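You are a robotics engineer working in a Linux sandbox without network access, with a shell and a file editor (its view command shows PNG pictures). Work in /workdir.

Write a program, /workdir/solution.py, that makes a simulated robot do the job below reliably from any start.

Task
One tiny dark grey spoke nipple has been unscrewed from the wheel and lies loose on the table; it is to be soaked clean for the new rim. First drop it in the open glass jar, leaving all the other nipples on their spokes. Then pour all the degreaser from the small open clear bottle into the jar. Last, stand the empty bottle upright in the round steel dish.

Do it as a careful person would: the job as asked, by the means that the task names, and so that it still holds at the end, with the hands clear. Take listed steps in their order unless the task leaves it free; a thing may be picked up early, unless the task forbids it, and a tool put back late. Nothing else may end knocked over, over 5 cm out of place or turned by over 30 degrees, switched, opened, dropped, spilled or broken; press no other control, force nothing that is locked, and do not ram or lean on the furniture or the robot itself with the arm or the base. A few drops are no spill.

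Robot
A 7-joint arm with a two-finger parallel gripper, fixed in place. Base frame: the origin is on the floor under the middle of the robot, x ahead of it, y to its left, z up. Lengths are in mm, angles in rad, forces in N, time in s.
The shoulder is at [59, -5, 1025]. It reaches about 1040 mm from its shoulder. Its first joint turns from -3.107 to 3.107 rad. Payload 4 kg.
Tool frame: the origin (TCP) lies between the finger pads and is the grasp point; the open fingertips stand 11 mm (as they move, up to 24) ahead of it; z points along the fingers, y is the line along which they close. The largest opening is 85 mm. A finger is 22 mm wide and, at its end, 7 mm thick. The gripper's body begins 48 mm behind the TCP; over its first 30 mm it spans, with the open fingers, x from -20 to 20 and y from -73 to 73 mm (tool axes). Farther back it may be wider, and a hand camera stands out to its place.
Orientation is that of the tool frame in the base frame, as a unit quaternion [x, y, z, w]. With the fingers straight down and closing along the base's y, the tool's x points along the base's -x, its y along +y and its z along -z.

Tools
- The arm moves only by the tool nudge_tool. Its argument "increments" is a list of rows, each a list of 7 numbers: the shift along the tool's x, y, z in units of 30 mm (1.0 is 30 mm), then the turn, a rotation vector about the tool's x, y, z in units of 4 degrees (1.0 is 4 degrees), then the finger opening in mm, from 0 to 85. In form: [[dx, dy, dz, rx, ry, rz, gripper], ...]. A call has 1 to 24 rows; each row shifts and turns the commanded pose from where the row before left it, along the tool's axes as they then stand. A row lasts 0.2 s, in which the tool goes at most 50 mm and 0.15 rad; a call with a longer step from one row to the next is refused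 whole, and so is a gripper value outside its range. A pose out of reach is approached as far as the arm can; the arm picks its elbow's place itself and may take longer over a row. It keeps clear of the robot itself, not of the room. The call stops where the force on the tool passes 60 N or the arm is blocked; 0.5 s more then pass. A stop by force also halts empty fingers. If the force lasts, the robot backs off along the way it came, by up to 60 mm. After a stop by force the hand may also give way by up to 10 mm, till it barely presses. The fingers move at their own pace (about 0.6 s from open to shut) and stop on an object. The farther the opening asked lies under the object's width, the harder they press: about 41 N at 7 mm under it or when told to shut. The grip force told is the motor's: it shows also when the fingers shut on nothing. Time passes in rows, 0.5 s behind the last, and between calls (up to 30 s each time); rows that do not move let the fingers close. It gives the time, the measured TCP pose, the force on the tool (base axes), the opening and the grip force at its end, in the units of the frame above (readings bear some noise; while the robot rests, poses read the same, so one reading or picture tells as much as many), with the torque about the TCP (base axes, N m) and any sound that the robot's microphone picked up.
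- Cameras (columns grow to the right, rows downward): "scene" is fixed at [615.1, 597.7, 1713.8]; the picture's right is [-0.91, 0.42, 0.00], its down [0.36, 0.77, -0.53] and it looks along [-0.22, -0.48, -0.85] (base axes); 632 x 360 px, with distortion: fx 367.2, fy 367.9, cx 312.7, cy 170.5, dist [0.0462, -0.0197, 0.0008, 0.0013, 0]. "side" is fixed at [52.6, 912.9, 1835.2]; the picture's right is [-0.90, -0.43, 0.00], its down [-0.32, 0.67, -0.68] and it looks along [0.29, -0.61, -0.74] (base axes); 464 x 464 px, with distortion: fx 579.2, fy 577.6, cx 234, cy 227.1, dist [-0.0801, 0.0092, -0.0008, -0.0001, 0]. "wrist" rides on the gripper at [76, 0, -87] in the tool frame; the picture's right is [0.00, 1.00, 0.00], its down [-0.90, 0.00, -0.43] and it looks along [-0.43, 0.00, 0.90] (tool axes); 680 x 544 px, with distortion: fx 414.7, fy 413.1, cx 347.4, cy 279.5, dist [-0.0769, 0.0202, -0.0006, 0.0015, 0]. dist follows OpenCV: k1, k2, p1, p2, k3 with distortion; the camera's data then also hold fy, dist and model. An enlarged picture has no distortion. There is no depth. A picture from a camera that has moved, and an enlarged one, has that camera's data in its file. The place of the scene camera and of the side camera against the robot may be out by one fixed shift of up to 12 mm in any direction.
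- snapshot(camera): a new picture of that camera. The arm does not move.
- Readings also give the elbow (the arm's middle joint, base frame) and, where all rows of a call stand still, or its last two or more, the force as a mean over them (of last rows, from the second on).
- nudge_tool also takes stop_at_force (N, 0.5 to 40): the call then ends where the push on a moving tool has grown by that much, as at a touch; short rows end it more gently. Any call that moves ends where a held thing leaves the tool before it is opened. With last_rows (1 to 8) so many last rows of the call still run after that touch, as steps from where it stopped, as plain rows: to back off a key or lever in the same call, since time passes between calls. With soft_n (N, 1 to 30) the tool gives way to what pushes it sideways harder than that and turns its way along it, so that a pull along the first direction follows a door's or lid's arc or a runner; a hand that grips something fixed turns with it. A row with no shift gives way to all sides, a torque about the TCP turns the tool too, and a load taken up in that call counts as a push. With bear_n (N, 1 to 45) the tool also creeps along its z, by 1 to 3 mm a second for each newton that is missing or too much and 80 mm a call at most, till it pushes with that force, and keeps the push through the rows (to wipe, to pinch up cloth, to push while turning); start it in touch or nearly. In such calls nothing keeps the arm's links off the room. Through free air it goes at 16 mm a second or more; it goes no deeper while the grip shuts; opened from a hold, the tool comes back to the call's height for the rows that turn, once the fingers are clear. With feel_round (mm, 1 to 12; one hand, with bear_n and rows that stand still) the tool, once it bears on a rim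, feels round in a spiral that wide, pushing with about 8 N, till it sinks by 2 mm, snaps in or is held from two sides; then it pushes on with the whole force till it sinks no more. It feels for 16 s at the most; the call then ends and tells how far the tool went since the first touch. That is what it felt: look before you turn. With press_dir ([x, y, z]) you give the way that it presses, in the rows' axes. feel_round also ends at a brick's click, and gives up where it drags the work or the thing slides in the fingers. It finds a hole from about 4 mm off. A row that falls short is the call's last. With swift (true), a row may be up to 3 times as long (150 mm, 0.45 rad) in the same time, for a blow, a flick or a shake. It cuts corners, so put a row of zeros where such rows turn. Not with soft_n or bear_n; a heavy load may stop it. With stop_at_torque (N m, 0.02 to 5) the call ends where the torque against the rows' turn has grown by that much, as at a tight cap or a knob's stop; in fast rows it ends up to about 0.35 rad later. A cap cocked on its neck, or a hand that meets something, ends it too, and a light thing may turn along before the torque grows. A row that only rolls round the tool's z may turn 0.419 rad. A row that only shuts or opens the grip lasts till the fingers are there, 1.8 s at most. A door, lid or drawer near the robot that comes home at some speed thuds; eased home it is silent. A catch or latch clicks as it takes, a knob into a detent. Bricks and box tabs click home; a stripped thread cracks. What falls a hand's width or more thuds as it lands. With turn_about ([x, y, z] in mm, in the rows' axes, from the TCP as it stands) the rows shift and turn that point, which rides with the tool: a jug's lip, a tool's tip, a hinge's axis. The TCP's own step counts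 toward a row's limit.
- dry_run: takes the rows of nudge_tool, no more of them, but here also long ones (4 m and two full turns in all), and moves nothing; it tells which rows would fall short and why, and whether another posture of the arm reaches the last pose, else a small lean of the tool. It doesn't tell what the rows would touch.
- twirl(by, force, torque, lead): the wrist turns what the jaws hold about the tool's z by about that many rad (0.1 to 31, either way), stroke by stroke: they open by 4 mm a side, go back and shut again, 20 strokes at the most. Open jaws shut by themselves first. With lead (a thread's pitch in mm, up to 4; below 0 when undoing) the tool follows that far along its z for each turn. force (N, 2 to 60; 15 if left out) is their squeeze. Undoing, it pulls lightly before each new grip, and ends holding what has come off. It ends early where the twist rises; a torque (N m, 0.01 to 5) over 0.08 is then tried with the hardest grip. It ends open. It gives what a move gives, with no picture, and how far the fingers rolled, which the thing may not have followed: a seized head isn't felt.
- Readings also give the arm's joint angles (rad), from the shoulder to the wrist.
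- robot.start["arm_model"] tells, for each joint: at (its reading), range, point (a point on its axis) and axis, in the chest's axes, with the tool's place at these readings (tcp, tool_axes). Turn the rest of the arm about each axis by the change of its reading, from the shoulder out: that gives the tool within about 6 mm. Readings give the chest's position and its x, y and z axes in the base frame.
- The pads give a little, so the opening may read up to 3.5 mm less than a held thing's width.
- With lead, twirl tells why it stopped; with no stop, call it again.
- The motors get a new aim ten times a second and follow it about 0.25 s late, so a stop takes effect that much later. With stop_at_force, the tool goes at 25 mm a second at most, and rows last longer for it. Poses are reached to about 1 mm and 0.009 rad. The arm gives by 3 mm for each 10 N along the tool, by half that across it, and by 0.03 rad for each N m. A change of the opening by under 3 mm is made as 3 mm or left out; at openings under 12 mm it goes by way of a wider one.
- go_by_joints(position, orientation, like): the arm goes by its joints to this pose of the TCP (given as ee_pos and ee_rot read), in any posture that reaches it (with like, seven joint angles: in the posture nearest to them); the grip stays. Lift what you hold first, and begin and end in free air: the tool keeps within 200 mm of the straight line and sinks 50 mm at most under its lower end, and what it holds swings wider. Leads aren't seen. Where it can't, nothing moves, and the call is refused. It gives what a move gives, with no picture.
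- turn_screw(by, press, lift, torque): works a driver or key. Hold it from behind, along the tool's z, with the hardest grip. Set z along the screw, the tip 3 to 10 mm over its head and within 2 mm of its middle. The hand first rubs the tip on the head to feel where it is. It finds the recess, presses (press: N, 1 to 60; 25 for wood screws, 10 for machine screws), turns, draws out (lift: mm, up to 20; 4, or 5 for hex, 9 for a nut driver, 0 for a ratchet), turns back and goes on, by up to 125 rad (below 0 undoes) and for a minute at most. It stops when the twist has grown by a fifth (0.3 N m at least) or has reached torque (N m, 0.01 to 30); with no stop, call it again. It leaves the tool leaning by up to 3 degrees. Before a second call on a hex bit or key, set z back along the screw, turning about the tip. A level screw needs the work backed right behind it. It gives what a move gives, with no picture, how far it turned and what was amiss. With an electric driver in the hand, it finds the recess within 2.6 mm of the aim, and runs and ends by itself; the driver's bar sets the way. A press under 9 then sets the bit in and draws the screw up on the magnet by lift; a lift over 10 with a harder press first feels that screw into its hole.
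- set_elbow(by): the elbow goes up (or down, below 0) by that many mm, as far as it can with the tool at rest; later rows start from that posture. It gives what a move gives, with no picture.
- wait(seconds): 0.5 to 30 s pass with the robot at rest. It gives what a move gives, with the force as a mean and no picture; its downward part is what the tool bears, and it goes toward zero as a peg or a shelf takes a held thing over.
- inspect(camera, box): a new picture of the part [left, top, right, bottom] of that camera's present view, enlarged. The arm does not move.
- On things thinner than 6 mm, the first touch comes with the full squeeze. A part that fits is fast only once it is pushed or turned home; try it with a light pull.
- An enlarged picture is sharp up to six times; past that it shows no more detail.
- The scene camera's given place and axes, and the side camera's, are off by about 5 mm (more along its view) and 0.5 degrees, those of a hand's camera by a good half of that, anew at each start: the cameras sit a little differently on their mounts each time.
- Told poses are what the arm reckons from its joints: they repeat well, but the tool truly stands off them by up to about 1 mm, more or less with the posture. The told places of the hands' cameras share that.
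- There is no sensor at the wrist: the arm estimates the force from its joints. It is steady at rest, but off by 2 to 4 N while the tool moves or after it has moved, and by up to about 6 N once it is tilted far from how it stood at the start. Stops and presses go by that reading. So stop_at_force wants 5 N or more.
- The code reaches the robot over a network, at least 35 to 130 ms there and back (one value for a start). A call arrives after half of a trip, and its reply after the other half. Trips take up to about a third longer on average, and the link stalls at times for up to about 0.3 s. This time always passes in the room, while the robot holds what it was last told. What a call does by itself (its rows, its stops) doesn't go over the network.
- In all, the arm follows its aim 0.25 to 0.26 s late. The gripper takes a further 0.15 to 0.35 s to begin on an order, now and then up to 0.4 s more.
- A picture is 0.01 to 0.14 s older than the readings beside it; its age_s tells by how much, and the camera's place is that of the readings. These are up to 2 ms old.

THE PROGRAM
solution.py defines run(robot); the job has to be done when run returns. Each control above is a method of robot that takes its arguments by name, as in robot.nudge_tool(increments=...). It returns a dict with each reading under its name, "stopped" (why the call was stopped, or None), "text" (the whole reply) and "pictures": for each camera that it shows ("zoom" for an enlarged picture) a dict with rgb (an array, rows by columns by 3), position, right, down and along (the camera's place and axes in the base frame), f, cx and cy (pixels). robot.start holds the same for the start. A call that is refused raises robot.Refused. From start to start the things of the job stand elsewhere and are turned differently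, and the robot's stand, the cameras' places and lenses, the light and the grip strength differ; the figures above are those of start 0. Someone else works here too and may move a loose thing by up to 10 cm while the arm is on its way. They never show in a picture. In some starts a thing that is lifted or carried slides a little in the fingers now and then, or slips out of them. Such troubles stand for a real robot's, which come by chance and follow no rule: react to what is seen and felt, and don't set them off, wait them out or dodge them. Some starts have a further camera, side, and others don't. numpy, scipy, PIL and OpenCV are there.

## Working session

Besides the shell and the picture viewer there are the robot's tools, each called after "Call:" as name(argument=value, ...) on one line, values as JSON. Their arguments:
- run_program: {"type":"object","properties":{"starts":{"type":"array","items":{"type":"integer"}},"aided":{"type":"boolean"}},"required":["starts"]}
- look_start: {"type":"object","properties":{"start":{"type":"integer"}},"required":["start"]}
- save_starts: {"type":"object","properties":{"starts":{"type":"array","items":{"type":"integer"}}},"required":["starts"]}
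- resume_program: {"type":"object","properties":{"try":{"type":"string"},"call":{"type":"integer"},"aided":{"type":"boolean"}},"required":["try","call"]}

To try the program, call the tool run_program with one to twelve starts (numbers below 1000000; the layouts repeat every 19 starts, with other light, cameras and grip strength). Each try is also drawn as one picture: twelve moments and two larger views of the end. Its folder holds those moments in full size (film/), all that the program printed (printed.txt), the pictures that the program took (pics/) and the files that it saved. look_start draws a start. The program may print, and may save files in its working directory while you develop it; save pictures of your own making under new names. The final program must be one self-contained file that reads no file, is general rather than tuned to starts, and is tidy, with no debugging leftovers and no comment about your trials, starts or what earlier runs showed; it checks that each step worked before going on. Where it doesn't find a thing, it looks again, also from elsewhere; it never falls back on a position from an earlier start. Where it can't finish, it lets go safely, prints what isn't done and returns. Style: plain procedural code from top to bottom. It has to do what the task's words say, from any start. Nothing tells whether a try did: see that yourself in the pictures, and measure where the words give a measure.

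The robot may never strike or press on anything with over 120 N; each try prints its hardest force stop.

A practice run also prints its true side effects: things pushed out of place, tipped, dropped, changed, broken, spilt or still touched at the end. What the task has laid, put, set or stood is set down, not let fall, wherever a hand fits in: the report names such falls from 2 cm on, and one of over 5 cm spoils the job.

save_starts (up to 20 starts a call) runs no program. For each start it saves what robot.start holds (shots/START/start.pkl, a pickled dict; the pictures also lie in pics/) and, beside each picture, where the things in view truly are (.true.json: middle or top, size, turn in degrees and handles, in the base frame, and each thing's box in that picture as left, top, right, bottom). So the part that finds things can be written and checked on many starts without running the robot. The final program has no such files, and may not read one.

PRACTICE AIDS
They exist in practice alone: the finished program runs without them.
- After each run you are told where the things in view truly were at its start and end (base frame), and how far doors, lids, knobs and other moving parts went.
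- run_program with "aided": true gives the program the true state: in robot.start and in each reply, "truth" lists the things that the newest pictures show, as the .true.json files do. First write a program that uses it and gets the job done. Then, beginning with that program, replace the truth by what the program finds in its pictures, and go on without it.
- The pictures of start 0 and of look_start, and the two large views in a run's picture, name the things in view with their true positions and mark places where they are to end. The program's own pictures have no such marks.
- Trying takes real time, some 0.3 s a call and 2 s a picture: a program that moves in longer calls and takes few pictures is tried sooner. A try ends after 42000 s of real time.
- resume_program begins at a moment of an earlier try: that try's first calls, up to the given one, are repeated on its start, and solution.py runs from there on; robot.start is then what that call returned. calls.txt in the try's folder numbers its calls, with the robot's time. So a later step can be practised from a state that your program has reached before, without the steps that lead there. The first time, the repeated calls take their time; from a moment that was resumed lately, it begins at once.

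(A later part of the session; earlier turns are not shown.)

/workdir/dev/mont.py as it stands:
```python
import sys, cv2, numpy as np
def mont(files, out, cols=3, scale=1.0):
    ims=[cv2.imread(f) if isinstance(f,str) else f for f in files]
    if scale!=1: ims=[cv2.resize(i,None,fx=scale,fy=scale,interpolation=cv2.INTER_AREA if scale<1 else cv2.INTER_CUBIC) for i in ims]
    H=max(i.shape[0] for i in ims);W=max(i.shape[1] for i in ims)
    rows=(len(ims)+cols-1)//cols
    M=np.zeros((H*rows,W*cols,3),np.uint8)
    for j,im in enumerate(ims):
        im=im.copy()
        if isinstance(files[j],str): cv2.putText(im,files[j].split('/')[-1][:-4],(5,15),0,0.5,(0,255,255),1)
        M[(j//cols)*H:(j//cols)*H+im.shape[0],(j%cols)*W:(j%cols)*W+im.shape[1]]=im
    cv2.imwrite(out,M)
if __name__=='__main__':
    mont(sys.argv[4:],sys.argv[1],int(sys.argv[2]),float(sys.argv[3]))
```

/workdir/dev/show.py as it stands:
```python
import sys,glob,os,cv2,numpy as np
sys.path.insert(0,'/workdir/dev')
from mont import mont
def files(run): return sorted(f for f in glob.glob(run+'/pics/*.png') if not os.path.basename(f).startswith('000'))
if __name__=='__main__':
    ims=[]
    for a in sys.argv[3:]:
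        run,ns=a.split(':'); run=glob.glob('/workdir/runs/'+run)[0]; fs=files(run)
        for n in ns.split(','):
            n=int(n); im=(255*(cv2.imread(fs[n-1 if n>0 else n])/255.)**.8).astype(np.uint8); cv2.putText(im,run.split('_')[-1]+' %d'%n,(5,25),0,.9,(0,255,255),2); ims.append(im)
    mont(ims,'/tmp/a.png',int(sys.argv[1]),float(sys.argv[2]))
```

View /workdir/runs/011_start7/film.png

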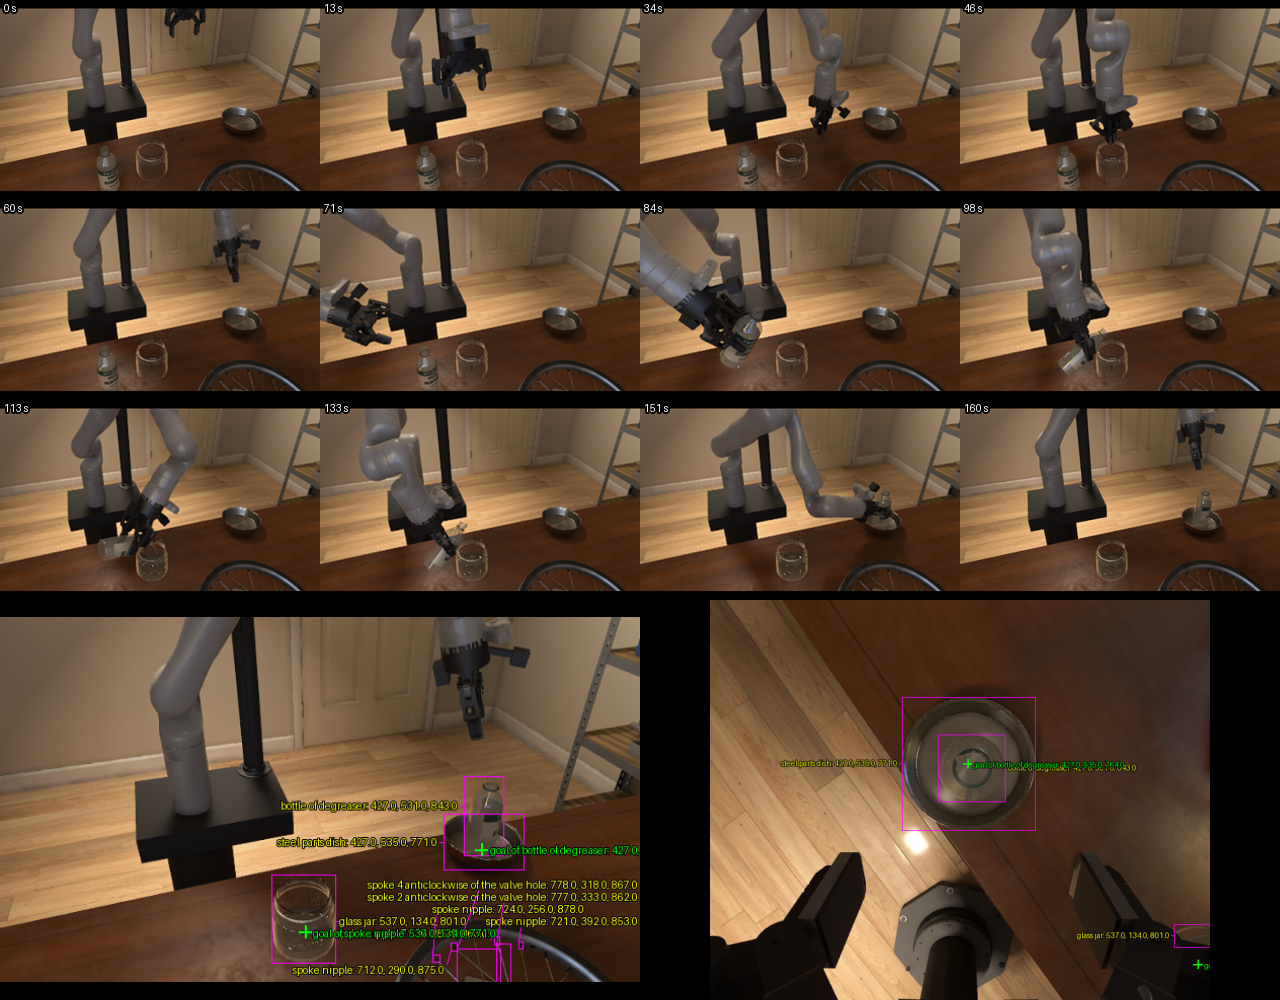

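```bash
cd /workdir && cat runs/011_start9/dbg.txt | cut -c1-170
```

```text
mv [429.4,472.8,1085,52,79] e0.5 t10 q [1.1,0.6,0.3,1,-0.2,1.4,0.1] w 85.1  
 pic 1 look
  camera_shift (0.722,[-0.7,-0.2,2.7])
 pic 2 look
mv [524.3,313.1,1085,34,79] e1.1 t12 q [0.8,0.5,0.4,1.2,-0.2,1.4,0.2] w 85.1  
 pic 3 look
mv [578.4,110.2,1085,12,79] e2.5 t14 q [0.5,0.4,0.5,1.3,-0.2,1.3,0.2] w 85.1  
 pic 4 look
mv [581.9,-92,1085,-10,79] e0.8 t17 q [0.2,0.4,0.7,1.3,-0.3,1.3,0.2] w 85.1  
 pic 5 look
mv [534.9,-296.8,1085,-32,79] e0.4 t19 q [-0.1,0.5,0.8,1.2,-0.4,1.4,0.3] w 85.1  
 pic 6 look
  round jar (0.696,[690,67.5,750])
  round dish (0.673,[622.5,290,750])
  round bottle (0.562,[578.8,-98.8,750])
  find_specks ([561,185,750],[408,-277,750],[773,-173,750])
mv [544.8,179,979.6,20.3,80] e1.4 t28 q [0.7,0.4,0.5,1.6,-0.2,1,0.2] w 85.1  
 pic 7 look
  round bottle (0.288,[588.8,23.2,750])
  round jar (0.731,[691,67.5,750])
  round dish (0.694,[621.5,290,750])
 pic 8 zoom
  find_nipple (0.64,[560.6,184.8,750],None)
  best_heading 60.3
mv [560.6,184.8,955,60.3,90] e1.2 t32 q [0.5,0.6,0.3,1.3,-0.2,1.2,0.8] w 24.5  
 pic 9 look
 pic 10 zoom
  find_nipple (0.591,[560.6,184.8,750],None)
mv [560.6,185,810,60.3,90] e1.2 t35 q [0.5,0.8,0.2,1.5,-0.2,0.9,0.9] w 24.5  
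 pic 11 look
 pic 12 zoom
  find_nipple (0.639,[560.8,184.6,750],None)
mv [561,184.7,778,60.3,90] e0.7 t38 q [0.5,0.8,0.2,1.5,-0.2,0.8,0.9] w 24.5  [1.6,-1.5,-2.2]
 pic 13 look
 pic 14 zoom
  find_nipple (0.511,[560.4,184.2,750],None)
grip 0 5.6
mv [561.2,184.3,800,60.3,90] e0.7 t41 q [0.5,0.8,0.2,1.5,-0.2,0.9,0.9] w 5.6  
mv [561.8,184.5,955,60.3,90] e1.1 t43 q [0.5,0.6,0.3,1.3,-0.2,1.2,0.8] w 5.6  
mv [643.2,62.4,976.9,6.1,72] e0.4 t47 q [0.4,0.5,0.5,1.5,-0.4,0.9,0.3] w 5.6  
 pic 15 look
  round jar (0.851,[690,66.5,750])
  round bottle (0.389,[627.8,-29.8,750])
  round dish (0.709,[621.5,288,750])
  best_heading 6.03
mv [690,66.5,895,6,90] e0.9 t50 q [0.3,0.9,0.5,1,-0.4,1.3,0.2] w 5.6  
 pic 16 look
  round jar (0.73,[690,66.5,750])
mv [690,66.5,853,6,90] e0.6 t52 q [0.3,1,0.5,1,-0.4,1.3,0.2] w 5.6  
grip 20 20.0
mv [690.3,66.7,928,6,89.9] e0.9 t55 q [0.3,0.9,0.5,0.9,-0.4,1.4,0.2] w 20.0  
mv [690.3,66.7,955,6,89.9] e0.5 t56 q [0.3,0.9,0.5,0.8,-0.4,1.5,0.2] w 20.0  
mv [642.2,61.4,976.9,6,72] e1.4 t57 q [0.4,0.5,0.5,1.5,-0.4,0.9,0.3] w 20.0  
 pic 17 look
  round jar (0.858,[690,66.5,750])
  round bottle (0.341,[626.8,-30.8,750])
  round dish (0.694,[621.5,288,750])
mv [642.2,61.4,976.9,6,72] e0.2 t59 q [0.4,0.5,0.5,1.5,-0.4,0.9,0.3] w 20.0  
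 pic 18 look
 pic 19 zoom
  find_nipple (0.564,[699.4,71.3,750],30)
mv [578.2,265.8,974.9,27.2,72] e1.1 t62 q [0.7,0.5,0.4,1.5,-0.3,0.9,0.2] w 20.0  
 pic 20 look
  round dish (0.71,[622.5,290,750])
  round bottle (0,[453.8,-223.8,750])
  round jar (0.339,[692,66.5,750])
mv [642.2,61.4,976.9,6,72] e2.0 t65 q [0.4,0.5,0.5,1.5,-0.4,0.9,0.3] w 20.0  
 pic 21 look
  round jar (0.848,[690,67.5,750])
  round bottle (0.335,[627.8,-29.8,750])
  round dish (0.705,[621.5,288,750])
mv [544.1,-92.1,1028.6,-10.8,88] e1.7 t67 q [0.2,0.5,0.7,1.4,-0.3,1.3,0.3] w 85.1  
 pic 22 look
  round bottle (0.833,[578.8,-97.8,750])
  round jar (0.725,[689,68.5,750])
  round dish (0.112,[611.5,189,750])
  best_heading 59.3
mv [540.5,-162.3,978,59.3,22] e0.9 t73 q [-1.1,0.8,-0.3,1.5,-0.9,1.4,2.3] w 85.1  
 pic 23 look
  round bottle (0.903,[578.8,-98.8,750])
mv [540.5,-163.3,856,59.3,22] e0.9 t76 q [-1,1,-0.1,1.5,-1,1.4,2.6] w 85.1  
 pic 24 look
  round bottle (0.804,[579.8,-96.8,750])
mv [577.2,-101.1,828,59.3,22] e0.8 t78 q [-0.8,1.1,-0.1,1.6,-1.1,1.2,2.6] w 85.1  
 pic 25 look
  fit_collar (0.953,[60.2,-0.3,-20.4,21.7])
grip 45 55.6
mv [577.2,-101.1,843,59.3,22] e0.5 t81 q [-0.8,1.1,-0.1,1.6,-1.1,1.2,2.6] w 55.6  
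 pic 26 look
  fit_collar (0.952,[59.8,-0.6,-17.3,23.2])
mv [577.2,-101.1,953,59.3,22] e0.8 t84 q [-0.9,0.8,-0.2,1.6,-1.1,1.3,2.4] w 55.6  
 pic 27 look
  fit_collar (0.914,[59.7,-0.7,-17.3,23])
mv [507,29.3,1035.4,66.2,51] e1.6 t86 q [-0.5,0.3,-0.1,1.8,-0.7,1.1,1.8] w 55.6  
 pic 28 look
  fit_collar (0.871,[60,-0.6,-18.5,22])
  round jar (0.753,[691,67.5,750])
  round dish (0.244,[622.5,293,750])
mv [611.7,-13.5,952.4,90.1,67] e0.9 t90 q [-0.3,0.7,-0.1,1.2,-0.4,1.3,1.9] w 55.6  
 pic 29 look
  fit_collar (0.873,[59.8,-0.4,-17.8,22.8])
  round jar (0.781,[689,67.5,750])
mv [689.6,-14,895.7,90.1,67.8] e1.1 t94 q [-0.2,0.9,-0.1,0.9,-0.3,1.4,1.9] w 55.6  
 pic 30 look
  fit_collar (0.818,[59.6,-0.4,-17.3,23.4])
  round jar (0.855,[689,67.5,750])
  bottle_tint -0.0502
mv [694.4,-22.8,889.3,93.1,83.4] e1.1 t100 q [-0.1,0.9,0,0.9,-0.2,1.3,1.8] w 55.6  
 pic 31 look
  fit_collar (0.786,[59.8,-0.5,-18.5,21.7])
  round jar (0.816,[689,66.5,750])
mv [699.5,-25.5,890.1,96.1,96.7] e1.0 t104 q [0.1,0.9,0.2,0.9,-0,1.3,1.7] w 55.6  
 pic 32 look
  fit_collar (0.741,[59.4,-0.5,-17.1,23.7])
  round jar (0.791,[686,68.5,750])
mv [703.9,-22,900.3,99.1,113.7] e0.6 t110 q [0.3,0.9,0.3,1,0.2,1.3,1.6] w 55.6  
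 pic 33 look
  fit_collar (0.658,[59.6,-0.5,-17.9,23.2])
  round jar (0.702,[689,66.5,750])
mv [706.4,-11.3,905.5,102.1,128.2] e0.8 t116 q [0.5,1,0.4,1,0.3,1.2,1.4] w 55.6  
 pic 34 look
  fit_collar (0.678,[59.4,-0.5,-17.5,20.8])
  round jar (0.774,[689,65.5,750])
mv [706.8,3.7,917.2,105.1,140.8] e0.6 t120 q [0.6,1,0.5,1.1,0.5,1.2,1.3] w 55.6  
mv [704.5,21.9,930.9,108.1,155.8] e0.2 t125 q [0.8,1.1,0.7,1.1,0.6,1.2,1.2] w 55.6  
mv [689.7,-12.4,894.5,90.1,65.8] e0.5 t135 q [-0.2,1,-0.1,0.9,-0.4,1.4,1.9] w 55.6  
 pic 35 look
  fit_collar (0.805,[59.7,-0.6,-17.4,23])
  bottle_tint -0.106
mv [689.5,-14.3,954.3,90.3,68] e1.0 t137 q [-0.2,0.9,-0,0.8,-0.3,1.5,1.8] w 55.6  
mv [433.6,166.3,1035.4,87.2,51] e2.1 t140 q [-0.3,0.2,-0.3,1.9,-0.7,1.1,1.9] w 55.6  
 pic 36 look
  fit_collar (0.871,[59.7,-0.5,-17.1,23.5])
  round dish (0.678,[622.5,291,750])
  round jar (0.135,[605,168.5,750])
  best_heading 72.4
mv [620.5,283.1,967.9,72.4,23.5] e0.8 t143 q [-0.3,0.8,-0.4,1.7,-1.4,0.8,2.4] w 55.6  
 pic 37 look
  fit_collar (0.937,[59.9,-0.4,-18,22.5])
mv [621,284.8,887.3,72.4,22.5] e0.8 t147 q [-0.2,0.9,-0.3,1.8,-1.6,0.9,2.6] w 55.6  
 pic 38 look
  fit_collar (0.941,[59.9,-0.5,-17.7,23])
mv [620.8,284.2,834.5,72.4,23] e8.4 t152 q [-0.2,1,-0.3,1.7,-1.6,0.8,2.8] w 55.6 True [1.8,-0.2,-3.8]
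 pic 39 look
  fit_collar (0.936,[59.8,-0.5,-17.5,23.1])
grip 85 85.1
mv [599.7,218.6,871.9,72,22.9] e0.8 t156 q [-0.3,0.9,-0.3,1.8,-1.5,0.9,2.7] w 85.1  
mv [599.7,218.6,955,72,22.9] e0.2 t157 q [-0.3,0.8,-0.3,1.8,-1.4,1,2.5] w 85.1  
mv [580.8,270.3,1028.9,27.4,72] e0.4 t161 q [0.9,0.5,0.8,1.4,-0.5,1.1,0.3] w 85.1  
 pic 40 look
  round bottle (0.847,[621.5,286.5,764])
  round bottle (0.57,[621.5,286.5,750])
  round jar (0.591,[691,66.5,750])
  round dish (0.643,[622.5,290,750])
PRINT Done: the nipple soaks in the jar and the empty bottle stands in the dish.
```

```bash
cd /workdir && python3 dev/show.py 3 0.62 '011_start9:30,31,32,33,34,35'
```

```text
(no output)
```

View /tmp/a.png

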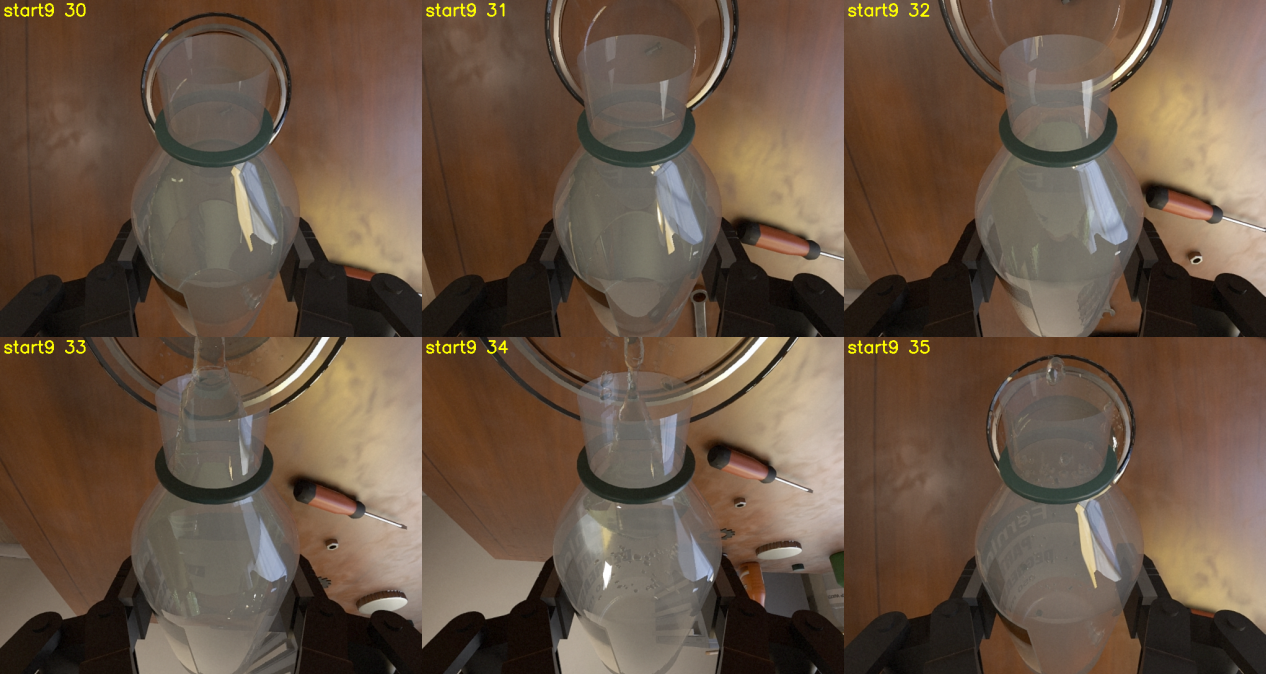

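Call:
run_program(starts=[19,20,21,22,24,25,27,29])

```text
start 19: the program ran to its end; ended at 164 s after 96 calls; force stops 0; side effects: none; picture: runs/012_start19/film.png
truly, at the start (base frame, mm): spoke nipple middle [629.0, 246.0, 757.0], turned 134.0 degrees; glass jar middle [580.0, 149.0, 801.0], turned 30.0 degrees; bottle of degreaser middle [516.0, -186.0, 829.0], turned -73.0 degrees; nipple dish top [519.0, 421.0, 764.0], turned 142.0 degrees
truly, at the end (base frame, mm): spoke nipple middle [569.0, 123.0, 757.0], turned 153.0 degrees; glass jar middle [580.0, 149.0, 801.0], turned 30.0 degrees; bottle of degreaser middle [516.0, 411.0, 843.0], turned -34.0 degrees; nipple dish top [519.0, 421.0, 764.0], turned 142.0 degrees; steel parts dish middle [519.0, 421.0, 771.0], turned 142.0 degrees; spoke 4 anticlockwise of the valve hole middle [828.0, 367.0, 867.0], turned to -0.0 degrees (shut 0.0, open 25.0); spoke 2 anticlockwise of the valve hole middle [827.0, 383.0, 862.0], turned to -0.0 degrees (shut 0.0, open 25.0); spoke 3 anticlockwise of the valve hole middle [821.0, 358.0, 842.0], turned to -0.0 degrees (shut 0.0, open 25.0); spoke 5 anticlockwise of the valve hole middle [824.0, 342.0, 842.0], turned to 0.0 degrees (shut 0.0, open 25.0); spoke 1 anticlockwise of the valve hole middle [833.0, 419.0, 825.0], turned to -0.0 degrees (shut 0.0, open 25.0); spoke 6 anticlockwise of the valve hole middle [855.0, 309.0, 867.0], turned to -0.0 degrees (shut 0.0, open 25.0); spoke 28 anticlockwise of the valve hole middle [853.0, 439.0, 846.0], turned to -0.0 degrees (shut 0.0, open 25.0); spoke 27 anticlockwise of the valve hole middle [843.0, 432.0, 822.0], turned to -0.0 degrees (shut 0.0, open 25.0); spoke 8 anticlockwise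 of the valve hole middle [868.0, 299.0, 868.0], turned to 0.0 degrees (shut 0.0, open 25.0); spoke 26 anticlockwise of the valve hole middle [864.0, 448.0, 838.0], turned to -0.0 degrees (shut 0.0, open 25.0); spoke 7 anticlockwise of the valve hole middle [864.0, 292.0, 842.0], turned to 0.0 degrees (shut 0.0, open 25.0)
truly, parts that move: spoke 6 anticlockwise of the valve hole turns from 0 (shut) to 25 (open) degrees: -0 at the start, -0 to -0 on the way, -0 at the end; spoke 8 anticlockwise of the valve hole turns from 0 (shut) to 25 (open) degrees: 0 at the start, 0 to 0 on the way, 0 at the end; spoke 5 anticlockwise of the valve hole turns from 0 (shut) to 25 (open) degrees: 0 at the start, 0 to 0 on the way, 0 at the end; spoke 7 anticlockwise of the valve hole turns from 0 (shut) to 25 (open) degrees: 0 at the start, 0 to 0 on the way, 0 at the end; spoke 4 anticlockwise of the valve hole turns from 0 (shut) to 25 (open) degrees: -0 at the start, -0 to -0 on the way, -0 at the end; spoke 3 anticlockwise of the valve hole turns from 0 (shut) to 25 (open) degrees: -0 at the start, -0 to -0 on the way, -0 at the end; spoke 9 anticlockwise of the valve hole turns from 0 (shut) to 25 (open) degrees: 0 at the start, 0 to 0 on the way, 0 at the end; spoke 2 anticlockwise of the valve hole turns from 0 (shut) to 25 (open) degrees: -0 at the start, -0 to -0 on the way, -0 at the end
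Done: the nipple soaks in the jar and the empty bottle stands in the dish.

start 20: the program ran to its end; ended at 238 s after 132 calls; force stops 0; side effects: none; picture: runs/012_start20/film.png
truly, at the start (base frame, mm): spoke nipple middle [579.0, 85.0, 757.0], turned -9.0 degrees; glass jar middle [484.0, 206.0, 801.0], turned 78.0 degrees; bottle of degreaser middle [625.0, -29.0, 829.0], turned 34.0 degrees; nipple dish top [484.0, 446.0, 764.0], turned -140.0 degrees
truly, at the end (base frame, mm): spoke nipple middle [485.0, 205.0, 761.0], turned -50.0 degrees; glass jar middle [484.0, 206.0, 801.0], turned 78.0 degrees; bottle of degreaser middle [483.0, 448.0, 843.0], turned -38.0 degrees; nipple dish top [484.0, 446.0, 764.0], turned -140.0 degrees; steel parts dish middle [484.0, 446.0, 771.0], turned -140.0 degrees; spoke nipple middle [761.0, 409.0, 863.0], turned 43.0 degrees; spoke nipple middle [771.0, 442.0, 853.0], turned 23.0 degrees; spoke nipple middle [763.0, 340.0, 875.0], turned 37.0 degrees; spoke nipple middle [774.0, 306.0, 878.0], turned 32.0 degrees; spoke 3 anticlockwise of the valve hole middle [821.0, 358.0, 842.0], turned to -0.0 degrees (shut 0.0, open 25.0); spoke 2 anticlockwise of the valve hole middle [827.0, 383.0, 862.0], turned to -0.0 degrees (shut 0.0, open 25.0); spoke 1 anticlockwise of the valve hole middle [833.0, 419.0, 825.0], turned to -0.0 degrees (shut 0.0, open 25.0); spoke 4 anticlockwise of the valve hole middle [828.0, 367.0, 867.0], turned to -0.0 degrees (shut 0.0, open 25.0); spoke 5 anticlockwise of the valve hole middle [824.0, 342.0, 842.0], turned to 0.0 degrees (shut 0.0, open 25.0); spoke 27 anticlockwise of the valve hole middle [843.0, 432.0, 822.0], turned to -0.0 degrees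 (shut 0.0, open 25.0); spoke 28 anticlockwise of the valve hole middle [853.0, 439.0, 846.0], turned to -0.0 degrees (shut 0.0, open 25.0)
truly, parts that move: spoke 6 anticlockwise of the valve hole turns from 0 (shut) to 25 (open) degrees: -0 at the start, -0 to -0 on the way, -0 at the end; spoke 8 anticlockwise of the valve hole turns from 0 (shut) to 25 (open) degrees: 0 at the start, 0 to 0 on the way, 0 at the end; spoke 5 anticlockwise of the valve hole turns from 0 (shut) to 25 (open) degrees: 0 at the start, 0 to 0 on the way, 0 at the end; spoke 7 anticlockwise of the valve hole turns from 0 (shut) to 25 (open) degrees: 0 at the start, 0 to 0 on the way, 0 at the end; spoke 4 anticlockwise of the valve hole turns from 0 (shut) to 25 (open) degrees: -0 at the start, -0 to -0 on the way, -0 at the end; spoke 3 anticlockwise of the valve hole turns from 0 (shut) to 25 (open) degrees: -0 at the start, -0 to -0 on the way, -0 at the end; spoke 9 anticlockwise of the valve hole turns from 0 (shut) to 25 (open) degrees: 0 at the start, 0 to 0 on the way, 0 at the end; spoke 2 anticlockwise of the valve hole turns from 0 (shut) to 25 (open) degrees: -0 at the start, -0 to -0 on the way, -0 at the end
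pour degreaser: the bottle is not in the fingers
stand bottle in dish: the arm did not get there (out of reach)
stand bottle in dish: the arm did not get there (out of reach)
stand bottle in dish: the arm did not get there (out of reach)
stand bottle in dish: the arm did not get there (out of reach)
stand bottle in dish: the arm did not get there (out of reach)
stand bottle in dish: the arm did not get there (out of reach)
stand bottle in dish: the arm did not get there (out of reach)
give up: the arm did not get there (out of reach)
give up: the arm did not get there (out of reach)
Not done: stand the bottle in the dish

start 21: the program ran to its end; ended at 162 s after 96 calls; force stops 0; side effects: none; picture: runs/012_start21/film.png
truly, at the start (base frame, mm): spoke nipple middle [458.0, 374.0, 757.0], turned 120.0 degrees; glass jar middle [527.0, 162.0, 801.0], turned -156.0 degrees; bottle of degreaser middle [468.0, -217.0, 829.0], turned 133.0 degrees; nipple dish top [521.0, 518.0, 764.0], turned 154.0 degrees
truly, at the end (base frame, mm): spoke nipple middle [527.0, 161.0, 761.0], turned 89.0 degrees; glass jar middle [527.0, 162.0, 801.0], turned -156.0 degrees; bottle of degreaser middle [525.0, 493.0, 843.0], turned -157.0 degrees; nipple dish top [521.0, 518.0, 764.0], turned 154.0 degrees; steel parts dish middle [521.0, 518.0, 771.0], turned 154.0 degrees; spoke nipple middle [771.0, 442.0, 853.0], turned 23.0 degrees; spoke 2 anticlockwise of the valve hole middle [827.0, 383.0, 862.0], turned to -0.0 degrees (shut 0.0, open 25.0); spoke 4 anticlockwise of the valve hole middle [828.0, 367.0, 867.0], turned to -0.0 degrees (shut 0.0, open 25.0); spoke 3 anticlockwise of the valve hole middle [821.0, 358.0, 842.0], turned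 to -0.0 degrees (shut 0.0, open 25.0); spoke 1 anticlockwise of the valve hole middle [833.0, 419.0, 825.0], turned to -0.0 degrees (shut 0.0, open 25.0); spoke 5 anticlockwise of the valve hole middle [824.0, 342.0, 842.0], turned to 0.0 degrees (shut 0.0, open 25.0); spoke 28 anticlockwise of the valve hole middle [853.0, 439.0, 846.0], turned to -0.0 degrees (shut 0.0, open 25.0); spoke 27 anticlockwise of the valve hole middle [843.0, 432.0, 822.0], turned to -0.0 degrees (shut 0.0, open 25.0); spoke 26 anticlockwise of the valve hole middle [864.0, 448.0, 838.0], turned to -0.0 degrees (shut 0.0, open 25.0); spoke 6 anticlockwise of the valve hole middle [855.0, 309.0, 867.0], turned to -0.0 degrees (shut 0.0, open 25.0); spoke 8 anticlockwise of the valve hole middle [868.0, 299.0, 868.0], turned to 0.0 degrees (shut 0.0, open 25.0)
truly, parts that move: spoke 4 anticlockwise of the valve hole turns from 0 (shut) to 25 (open) degrees: -0 at the start, -0 to -0 on the way, -0 at the end; spoke 2 anticlockwise of the valve hole turns from 0 (shut) to 25 (open) degrees: -0 at the start, -0 to -0 on the way, -0 at the end; spoke 3 anticlockwise of the valve hole turns from 0 (shut) to 25 (open) degrees: -0 at the start, -0 to -0 on the way, -0 at the end; spoke 5 anticlockwise of the valve hole turns from 0 (shut) to 25 (open) degrees: 0 at the start, 0 to 0 on the way, 0 at the end; spoke 6 anticlockwise of the valve hole turns from 0 (shut) to 25 (open) degrees: -0 at the start, -0 to -0 on the way, -0 at the end; spoke 8 anticlockwise of the valve hole turns from 0 (shut) to 25 (open) degrees: 0 at the start, 0 to 0 on the way, 0 at the end; spoke 1 anticlockwise of the valve hole turns from 0 (shut) to 25 (open) degrees: -0 at the start, -0 to -0 on the way, -0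 at the end; spoke 7 anticlockwise of the valve hole turns from 0 (shut) to 25 (open) degrees: 0 at the start, 0 to 0 on the way, 0 at the end
Done: the nipple soaks in the jar and the empty bottle stands in the dish.

start 22: the program ran to its end; ended at 168 s after 96 calls; force stops 0; side effects: none; picture: runs/012_start22/film.png
truly, at the start (base frame, mm): spoke nipple middle [420.0, 119.0, 757.0], turned -60.0 degrees; glass jar middle [552.0, -98.0, 801.0], turned 3.0 degrees; bottle of degreaser middle [643.0, -285.0, 829.0], turned 3.0 degrees; nipple dish top [466.0, 510.0, 764.0], turned -98.0 degrees
truly, at the end (base frame, mm): spoke nipple middle [524.0, -128.0, 756.0], turned 55.0 degrees; glass jar middle [552.0, -98.0, 801.0], turned 3.0 degrees; bottle of degreaser middle [467.0, 503.0, 843.0], turned 56.0 degrees; nipple dish top [466.0, 510.0, 764.0], turned -98.0 degrees; steel parts dish middle [466.0, 510.0, 771.0], turned -98.0 degrees; spoke 2 anticlockwise of the valve hole middle [827.0, 333.0, 862.0], turned to -0.0 degrees (shut 0.0, open 25.0)
truly, parts that move: spoke 6 anticlockwise of the valve hole turns from 0 (shut) to 25 (open) degrees: -0 at the start, -0 to -0 on the way, -0 at the end; spoke 8 anticlockwise of the valve hole turns from 0 (shut) to 25 (open) degrees: 0 at the start, 0 to 0 on the way, 0 at the end; spoke 4 anticlockwise of the valve hole turns from 0 (shut) to 25 (open) degrees: -0 at the start, -0 to -0 on the way, -0 at the end; spoke 7 anticlockwise of the valve hole turns from 0 (shut) to 25 (open) degrees: 0 at the start, 0 to 0 on the way, 0 at the end; spoke 2 anticlockwise of the valve hole turns from 0 (shut) to 25 (open) degrees: -0 at the start, -0 to -0 on the way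, -0 at the end; spoke 9 anticlockwise of the valve hole turns from 0 (shut) to 25 (open) degrees: 0 at the start, 0 to 0 on the way, 0 at the end; spoke 10 anticlockwise of the valve hole turns from 0 (shut) to 25 (open) degrees: 0 at the start, 0 to 0 on the way, 0 at the end; spoke 28 anticlockwise of the valve hole turns from 0 (shut) to 25 (open) degrees: -0 at the start, -0 to -0 on the way, -0 at the end
Done: the nipple soaks in the jar and the empty bottle stands in the dish.

start 24: the program ran to its end; ended at 176 s after 97 calls; force stops 0; side effects: none; picture: runs/012_start24/film.png
truly, at the start (base frame, mm): glass jar middle [508.0, 105.0, 801.0], turned -59.0 degrees; bottle of degreaser middle [632.0, -160.0, 829.0], turned -29.0 degrees; nipple dish top [480.0, 424.0, 764.0], turned -8.0 degrees
truly, at the end (base frame, mm): spoke nipple middle [509.0, 109.0, 757.0], turned 36.0 degrees; glass jar middle [508.0, 105.0, 801.0], turned -59.0 degrees; bottle of degreaser middle [477.0, 415.0, 843.0], turned 12.0 degrees; nipple dish top [480.0, 424.0, 764.0], turned -8.0 degrees; steel parts dish middle [480.0, 424.0, 771.0], turned -8.0 degrees; spoke 4 anticlockwise of the valve hole middle [778.0, 367.0, 867.0], turned to -0.0 degrees (shut 0.0, open 25.0); spoke 2 anticlockwise of the valve hole middle [777.0, 383.0, 862.0], turned to -0.0 degrees (shut 0.0, open 25.0); spoke 3 anticlockwise of the valve hole middle [771.0, 358.0, 842.0], turned to -0.0 degrees (shut 0.0, open 25.0); spoke 5 anticlockwise of the valve hole middle [774.0, 342.0, 842.0], turned to 0.0 degrees (shut 0.0, open 25.0); spoke 1 anticlockwise of the valve hole middle [783.0, 419.0, 825.0], turned to -0.0 degrees (shut 0.0, open 25.0);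 spoke 6 anticlockwise of the valve hole middle [805.0, 309.0, 867.0], turned to -0.0 degrees (shut 0.0, open 25.0); spoke 28 anticlockwise of the valve hole middle [803.0, 439.0, 846.0], turned to -0.0 degrees (shut 0.0, open 25.0); spoke 27 anticlockwise of the valve hole middle [793.0, 432.0, 822.0], turned to -0.0 degrees (shut 0.0, open 25.0); spoke 8 anticlockwise of the valve hole middle [818.0, 299.0, 868.0], turned to 0.0 degrees (shut 0.0, open 25.0); spoke 26 anticlockwise of the valve hole middle [814.0, 448.0, 838.0], turned to -0.0 degrees (shut 0.0, open 25.0); spoke 7 anticlockwise of the valve hole middle [814.0, 292.0, 842.0], turned to 0.0 degrees (shut 0.0, open 25.0)
truly, parts that move: spoke 2 anticlockwise of the valve hole turns from 0 (shut) to 25 (open) degrees: -0 at the start, -0 to -0 on the way, -0 at the end; spoke 4 anticlockwise of the valve hole turns from 0 (shut) to 25 (open) degrees: -0 at the start, -0 to -0 on the way, -0 at the end; spoke 3 anticlockwise of the valve hole turns from 0 (shut) to 25 (open) degrees: -0 at the start, -0 to -0 on the way, -0 at the end; spoke 5 anticlockwise of the valve hole turns from 0 (shut) to 25 (open) degrees: 0 at the start, 0 to 0 on the way, 0 at the end; spoke 1 anticlockwise of the valve hole turns from 0 (shut) to 25 (open) degrees: -0 at the start, -0 to -0 on the way, -0 at the end; spoke 28 anticlockwise of the valve hole turns from 0 (shut) to 25 (open) degrees: -0 at the start, -0 to -0 on the way, -0 at the end; spoke 6 anticlockwise of the valve hole turns from 0 (shut) to 25 (open) degrees: -0 at the start, -0 to -0 on the way, -0 at the end; spoke 8 anticlockwise of the valve hole turns from 0 (shut) to 25 (open) degrees: 0 at the start, 0 to 0 on the way, 0 at the end
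Done: the nipple soaks in the jar and the empty bottle stands in the dish.

start 25: the program ran to its end; ended at 164 s after 96 calls; force stops 0; side effects: none; picture: runs/012_start25/film.png
truly, at the start (base frame, mm): spoke nipple middle [594.0, 21.0, 757.0], turned -98.0 degrees; glass jar middle [582.0, 168.0, 801.0], turned -110.0 degrees; bottle of degreaser middle [432.0, -225.0, 829.0], turned 4.0 degrees; nipple dish top [522.0, 640.0, 764.0], turned 29.0 degrees
truly, at the end (base frame, mm): spoke nipple middle [581.0, 169.0, 761.0], turned -51.0 degrees; glass jar middle [582.0, 168.0, 801.0], turned -110.0 degrees; bottle of degreaser middle [521.0, 633.0, 843.0], turned 55.0 degrees; nipple dish top [522.0, 640.0, 764.0], turned 29.0 degrees; steel parts dish middle [522.0, 640.0, 771.0], turned 29.0 degrees; spoke 2 anticlockwise of the valve hole middle [827.0, 383.0, 862.0], turned to -0.0 degrees (shut 0.0, open 25.0); spoke 1 anticlockwise of the valve hole middle [833.0, 419.0, 825.0], turned to -0.0 degrees (shut 0.0, open 25.0); spoke 28 anticlockwise of the valve hole middle [853.0, 439.0, 846.0], turned to -0.0 degrees (shut 0.0, open 25.0); spoke 4 anticlockwise of the valve hole middle [828.0, 367.0, 867.0], turned to -0.0 degrees (shut 0.0, open 25.0); spoke 27 anticlockwise of the valve hole middle [843.0, 432.0, 822.0], turned to -0.0 degrees (shut 0.0, open 25.0); spoke 3 anticlockwise of the valve hole middle [821.0, 358.0, 842.0], turned to -0.0 degrees (shut 0.0, open 25.0); spoke 26 anticlockwise of the valve hole middle [864.0, 448.0, 838.0], turned to -0.0 degrees (shut 0.0, open 25.0)
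truly, parts that move: spoke 4 anticlockwise of the valve hole turns from 0 (shut) to 25 (open) degrees: -0 at the start, -0 to -0 on the way, -0 at the end; spoke 2 anticlockwise of the valve hole turns from 0 (shut) to 25 (open) degrees: -0 at the start, -0 to -0 on the way, -0 at the end; spoke 3 anticlockwise of the valve hole turns from 0 (shut) to 25 (open) degrees: -0 at the start, -0 to -0 on the way, -0 at the end; spoke 5 anticlockwise of the valve hole turns from 0 (shut) to 25 (open) degrees: 0 at the start, 0 to 0 on the way, 0 at the end; spoke 6 anticlockwise of the valve hole turns from 0 (shut) to 25 (open) degrees: -0 at the start, -0 to -0 on the way, -0 at the end; spoke 8 anticlockwise of the valve hole turns from 0 (shut) to 25 (open) degrees: 0 at the start, 0 to 0 on the way, 0 at the end; spoke 1 anticlockwise of the valve hole turns from 0 (shut) to 25 (open) degrees: -0 at the start, -0 to -0 on the way, -0 at the end; spoke 7 anticlockwise of the valve hole turns from 0 (shut) to 25 (open) degrees: 0 at the start, 0 to 0 on the way, 0 at the end
Done: the nipple soaks in the jar and the empty bottle stands in the dish.

start 27: the program ran to its end; ended at 164 s after 96 calls; force stops 0; side effects: none; picture: runs/012_start27/film.png
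truly, at the start (base frame, mm): spoke nipple middle [486.0, 221.0, 757.0], turned 156.0 degrees; glass jar middle [492.0, -23.0, 801.0], turned 19.0 degrees; bottle of degreaser middle [449.0, -266.0, 829.0], turned -147.0 degrees; nipple dish top [527.0, 555.0, 764.0], turned 33.0 degrees
truly, at the end (base frame, mm): spoke nipple middle [492.0, -23.0, 761.0], turned 98.0 degrees; glass jar middle [492.0, -23.0, 801.0], turned 19.0 degrees; bottle of degreaser middle [529.0, 551.0, 843.0], turned -83.0 degrees; nipple dish top [527.0, 555.0, 764.0], turned 33.0 degrees; steel parts dish middle [527.0, 555.0, 771.0], turned 33.0 degrees; spoke 2 anticlockwise of the valve hole middle [827.0, 333.0, 862.0], turned to -0.0 degrees (shut 0.0, open 25.0); spoke 1 anticlockwise of the valve hole middle [833.0, 369.0, 825.0], turned to -0.0 degrees (shut 0.0, open 25.0); spoke 28 anticlockwise of the valve hole middle [853.0, 389.0, 846.0], turned to -0.0 degrees (shut 0.0, open 25.0); spoke 4 anticlockwise of the valve hole middle [828.0, 317.0, 867.0], turned to -0.0 degrees (shut 0.0, open 25.0); spoke 27 anticlockwise of the valve hole middle [843.0, 382.0, 822.0], turned to -0.0 degrees (shut 0.0, open 25.0); spoke 3 anticlockwise of the valve hole middle [821.0, 308.0, 842.0], turned to -0.0 degrees (shut 0.0, open 25.0); spoke 26 anticlockwise of the valve hole middle [864.0, 398.0, 838.0], turned to -0.0 degrees (shut 0.0, open 25.0); spoke 5 anticlockwise of the valve hole middle [824.0, 292.0, 842.0], turned to 0.0 degrees (shut 0.0, open 25.0)
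truly, parts that move: spoke 4 anticlockwise of the valve hole turns from 0 (shut) to 25 (open) degrees: -0 at the start, -0 to -0 on the way, -0 at the end; spoke 2 anticlockwise of the valve hole turns from 0 (shut) to 25 (open) degrees: -0 at the start, -0 to -0 on the way, -0 at the end; spoke 3 anticlockwise of the valve hole turns from 0 (shut) to 25 (open) degrees: -0 at the start, -0 to -0 on the way, -0 at the end; spoke 5 anticlockwise of the valve hole turns from 0 (shut) to 25 (open) degrees: 0 at the start, 0 to 0 on the way, 0 at the end; spoke 6 anticlockwise of the valve hole turns from 0 (shut) to 25 (open) degrees: -0 at the start, -0 to -0 on the way, -0 at the end; spoke 1 anticlockwise of the valve hole turns from 0 (shut) to 25 (open) degrees: -0 at the start, -0 to -0 on the way, -0 at the end; spoke 8 anticlockwise of the valve hole turns from 0 (shut) to 25 (open) degrees: 0 at the start, 0 to 0 on the way, 0 at the end; spoke 28 anticlockwise of the valve hole turns from 0 (shut) to 25 (open) degrees: -0 at the start, -0 to -0 on the way, -0 at the end
Done: the nipple soaks in the jar and the empty bottle stands in the dish.

start 29: the program ran to its end; ended at 162 s after 99 calls; force stops 0; side effects: none; picture: runs/012_start29/film.png
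truly, at the start (base frame, mm): spoke nipple middle [422.0, 181.0, 757.0], turned -122.0 degrees; glass jar middle [502.0, 81.0, 801.0], turned 55.0 degrees; bottle of degreaser middle [509.0, -102.0, 829.0], turned -122.0 degrees; nipple dish top [549.0, 455.0, 764.0], turned -61.0 degrees
truly, at the end (base frame, mm): spoke nipple middle [503.0, 81.0, 761.0], turned 176.0 degrees; glass jar middle [502.0, 81.0, 801.0], turned 55.0 degrees; bottle of degreaser middle [551.0, 451.0, 843.0], turned -87.0 degrees; nipple dish top [549.0, 455.0, 764.0], turned -61.0 degrees; steel parts dish middle [549.0, 455.0, 771.0], turned -61.0 degrees; spoke nipple middle [763.0, 390.0, 875.0], turned 37.0 degrees; spoke 4 anticlockwise of the valve hole middle [828.0, 417.0, 867.0], turned to -0.0 degrees (shut 0.0, open 25.0); spoke 2 anticlockwise of the valve hole middle [827.0, 433.0, 862.0], turned to -0.0 degrees (shut 0.0, open 25.0); spoke 3 anticlockwise of the valve hole middle [821.0, 408.0, 842.0], turned to -0.0 degrees (shut 0.0, open 25.0); spoke 5 anticlockwise of the valve hole middle [824.0, 392.0, 842.0], turned to 0.0 degrees (shut 0.0, open 25.0); spoke 1 anticlockwise of the valve hole middle [833.0, 469.0, 825.0], turned to -0.0 degrees (shut 0.0, open 25.0); spoke 6 anticlockwise of the valve hole middle [855.0, 359.0, 867.0], turned to -0.0 degrees (shut 0.0, open 25.0); spoke 28 anticlockwise of the valve hole middle [853.0, 489.0, 846.0], turned to -0.0 degrees (shut 0.0, open 25.0); spoke 27 anticlockwise of the valve hole middle [843.0, 482.0, 822.0], turned to -0.0 degrees (shut 0.0, open 25.0); spoke 8 anticlockwise of the valve hole middle [868.0, 349.0, 868.0], turned to 0.0 degrees (shut 0.0, open 25.0); spoke 26 anticlockwise of the valve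 hole middle [864.0, 498.0, 838.0], turned to -0.0 degrees (shut 0.0, open 25.0)
truly, parts that move: spoke 4 anticlockwise of the valve hole turns from 0 (shut) to 25 (open) degrees: -0 at the start, -0 to -0 on the way, -0 at the end; spoke 5 anticlockwise of the valve hole turns from 0 (shut) to 25 (open) degrees: 0 at the start, 0 to 0 on the way, 0 at the end; spoke 2 anticlockwise of the valve hole turns from 0 (shut) to 25 (open) degrees: -0 at the start, -0 to -0 on the way, -0 at the end; spoke 3 anticlockwise of the valve hole turns from 0 (shut) to 25 (open) degrees: -0 at the start, -0 to -0 on the way, -0 at the end; spoke 6 anticlockwise of the valve hole turns from 0 (shut) to 25 (open) degrees: -0 at the start, -0 to -0 on the way, -0 at the end; spoke 8 anticlockwise of the valve hole turns from 0 (shut) to 25 (open) degrees: 0 at the start, 0 to 0 on the way, 0 at the end; spoke 1 anticlockwise of the valve hole turns from 0 (shut) to 25 (open) degrees: -0 at the start, -0 to -0 on the way, -0 at the end; spoke 28 anticlockwise of the valve hole turns from 0 (shut) to 25 (open) degrees: -0 at the start, -0 to -0 on the way, -0 at the end
Done: the nipple soaks in the jar and the empty bottle stands in the dish.
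```

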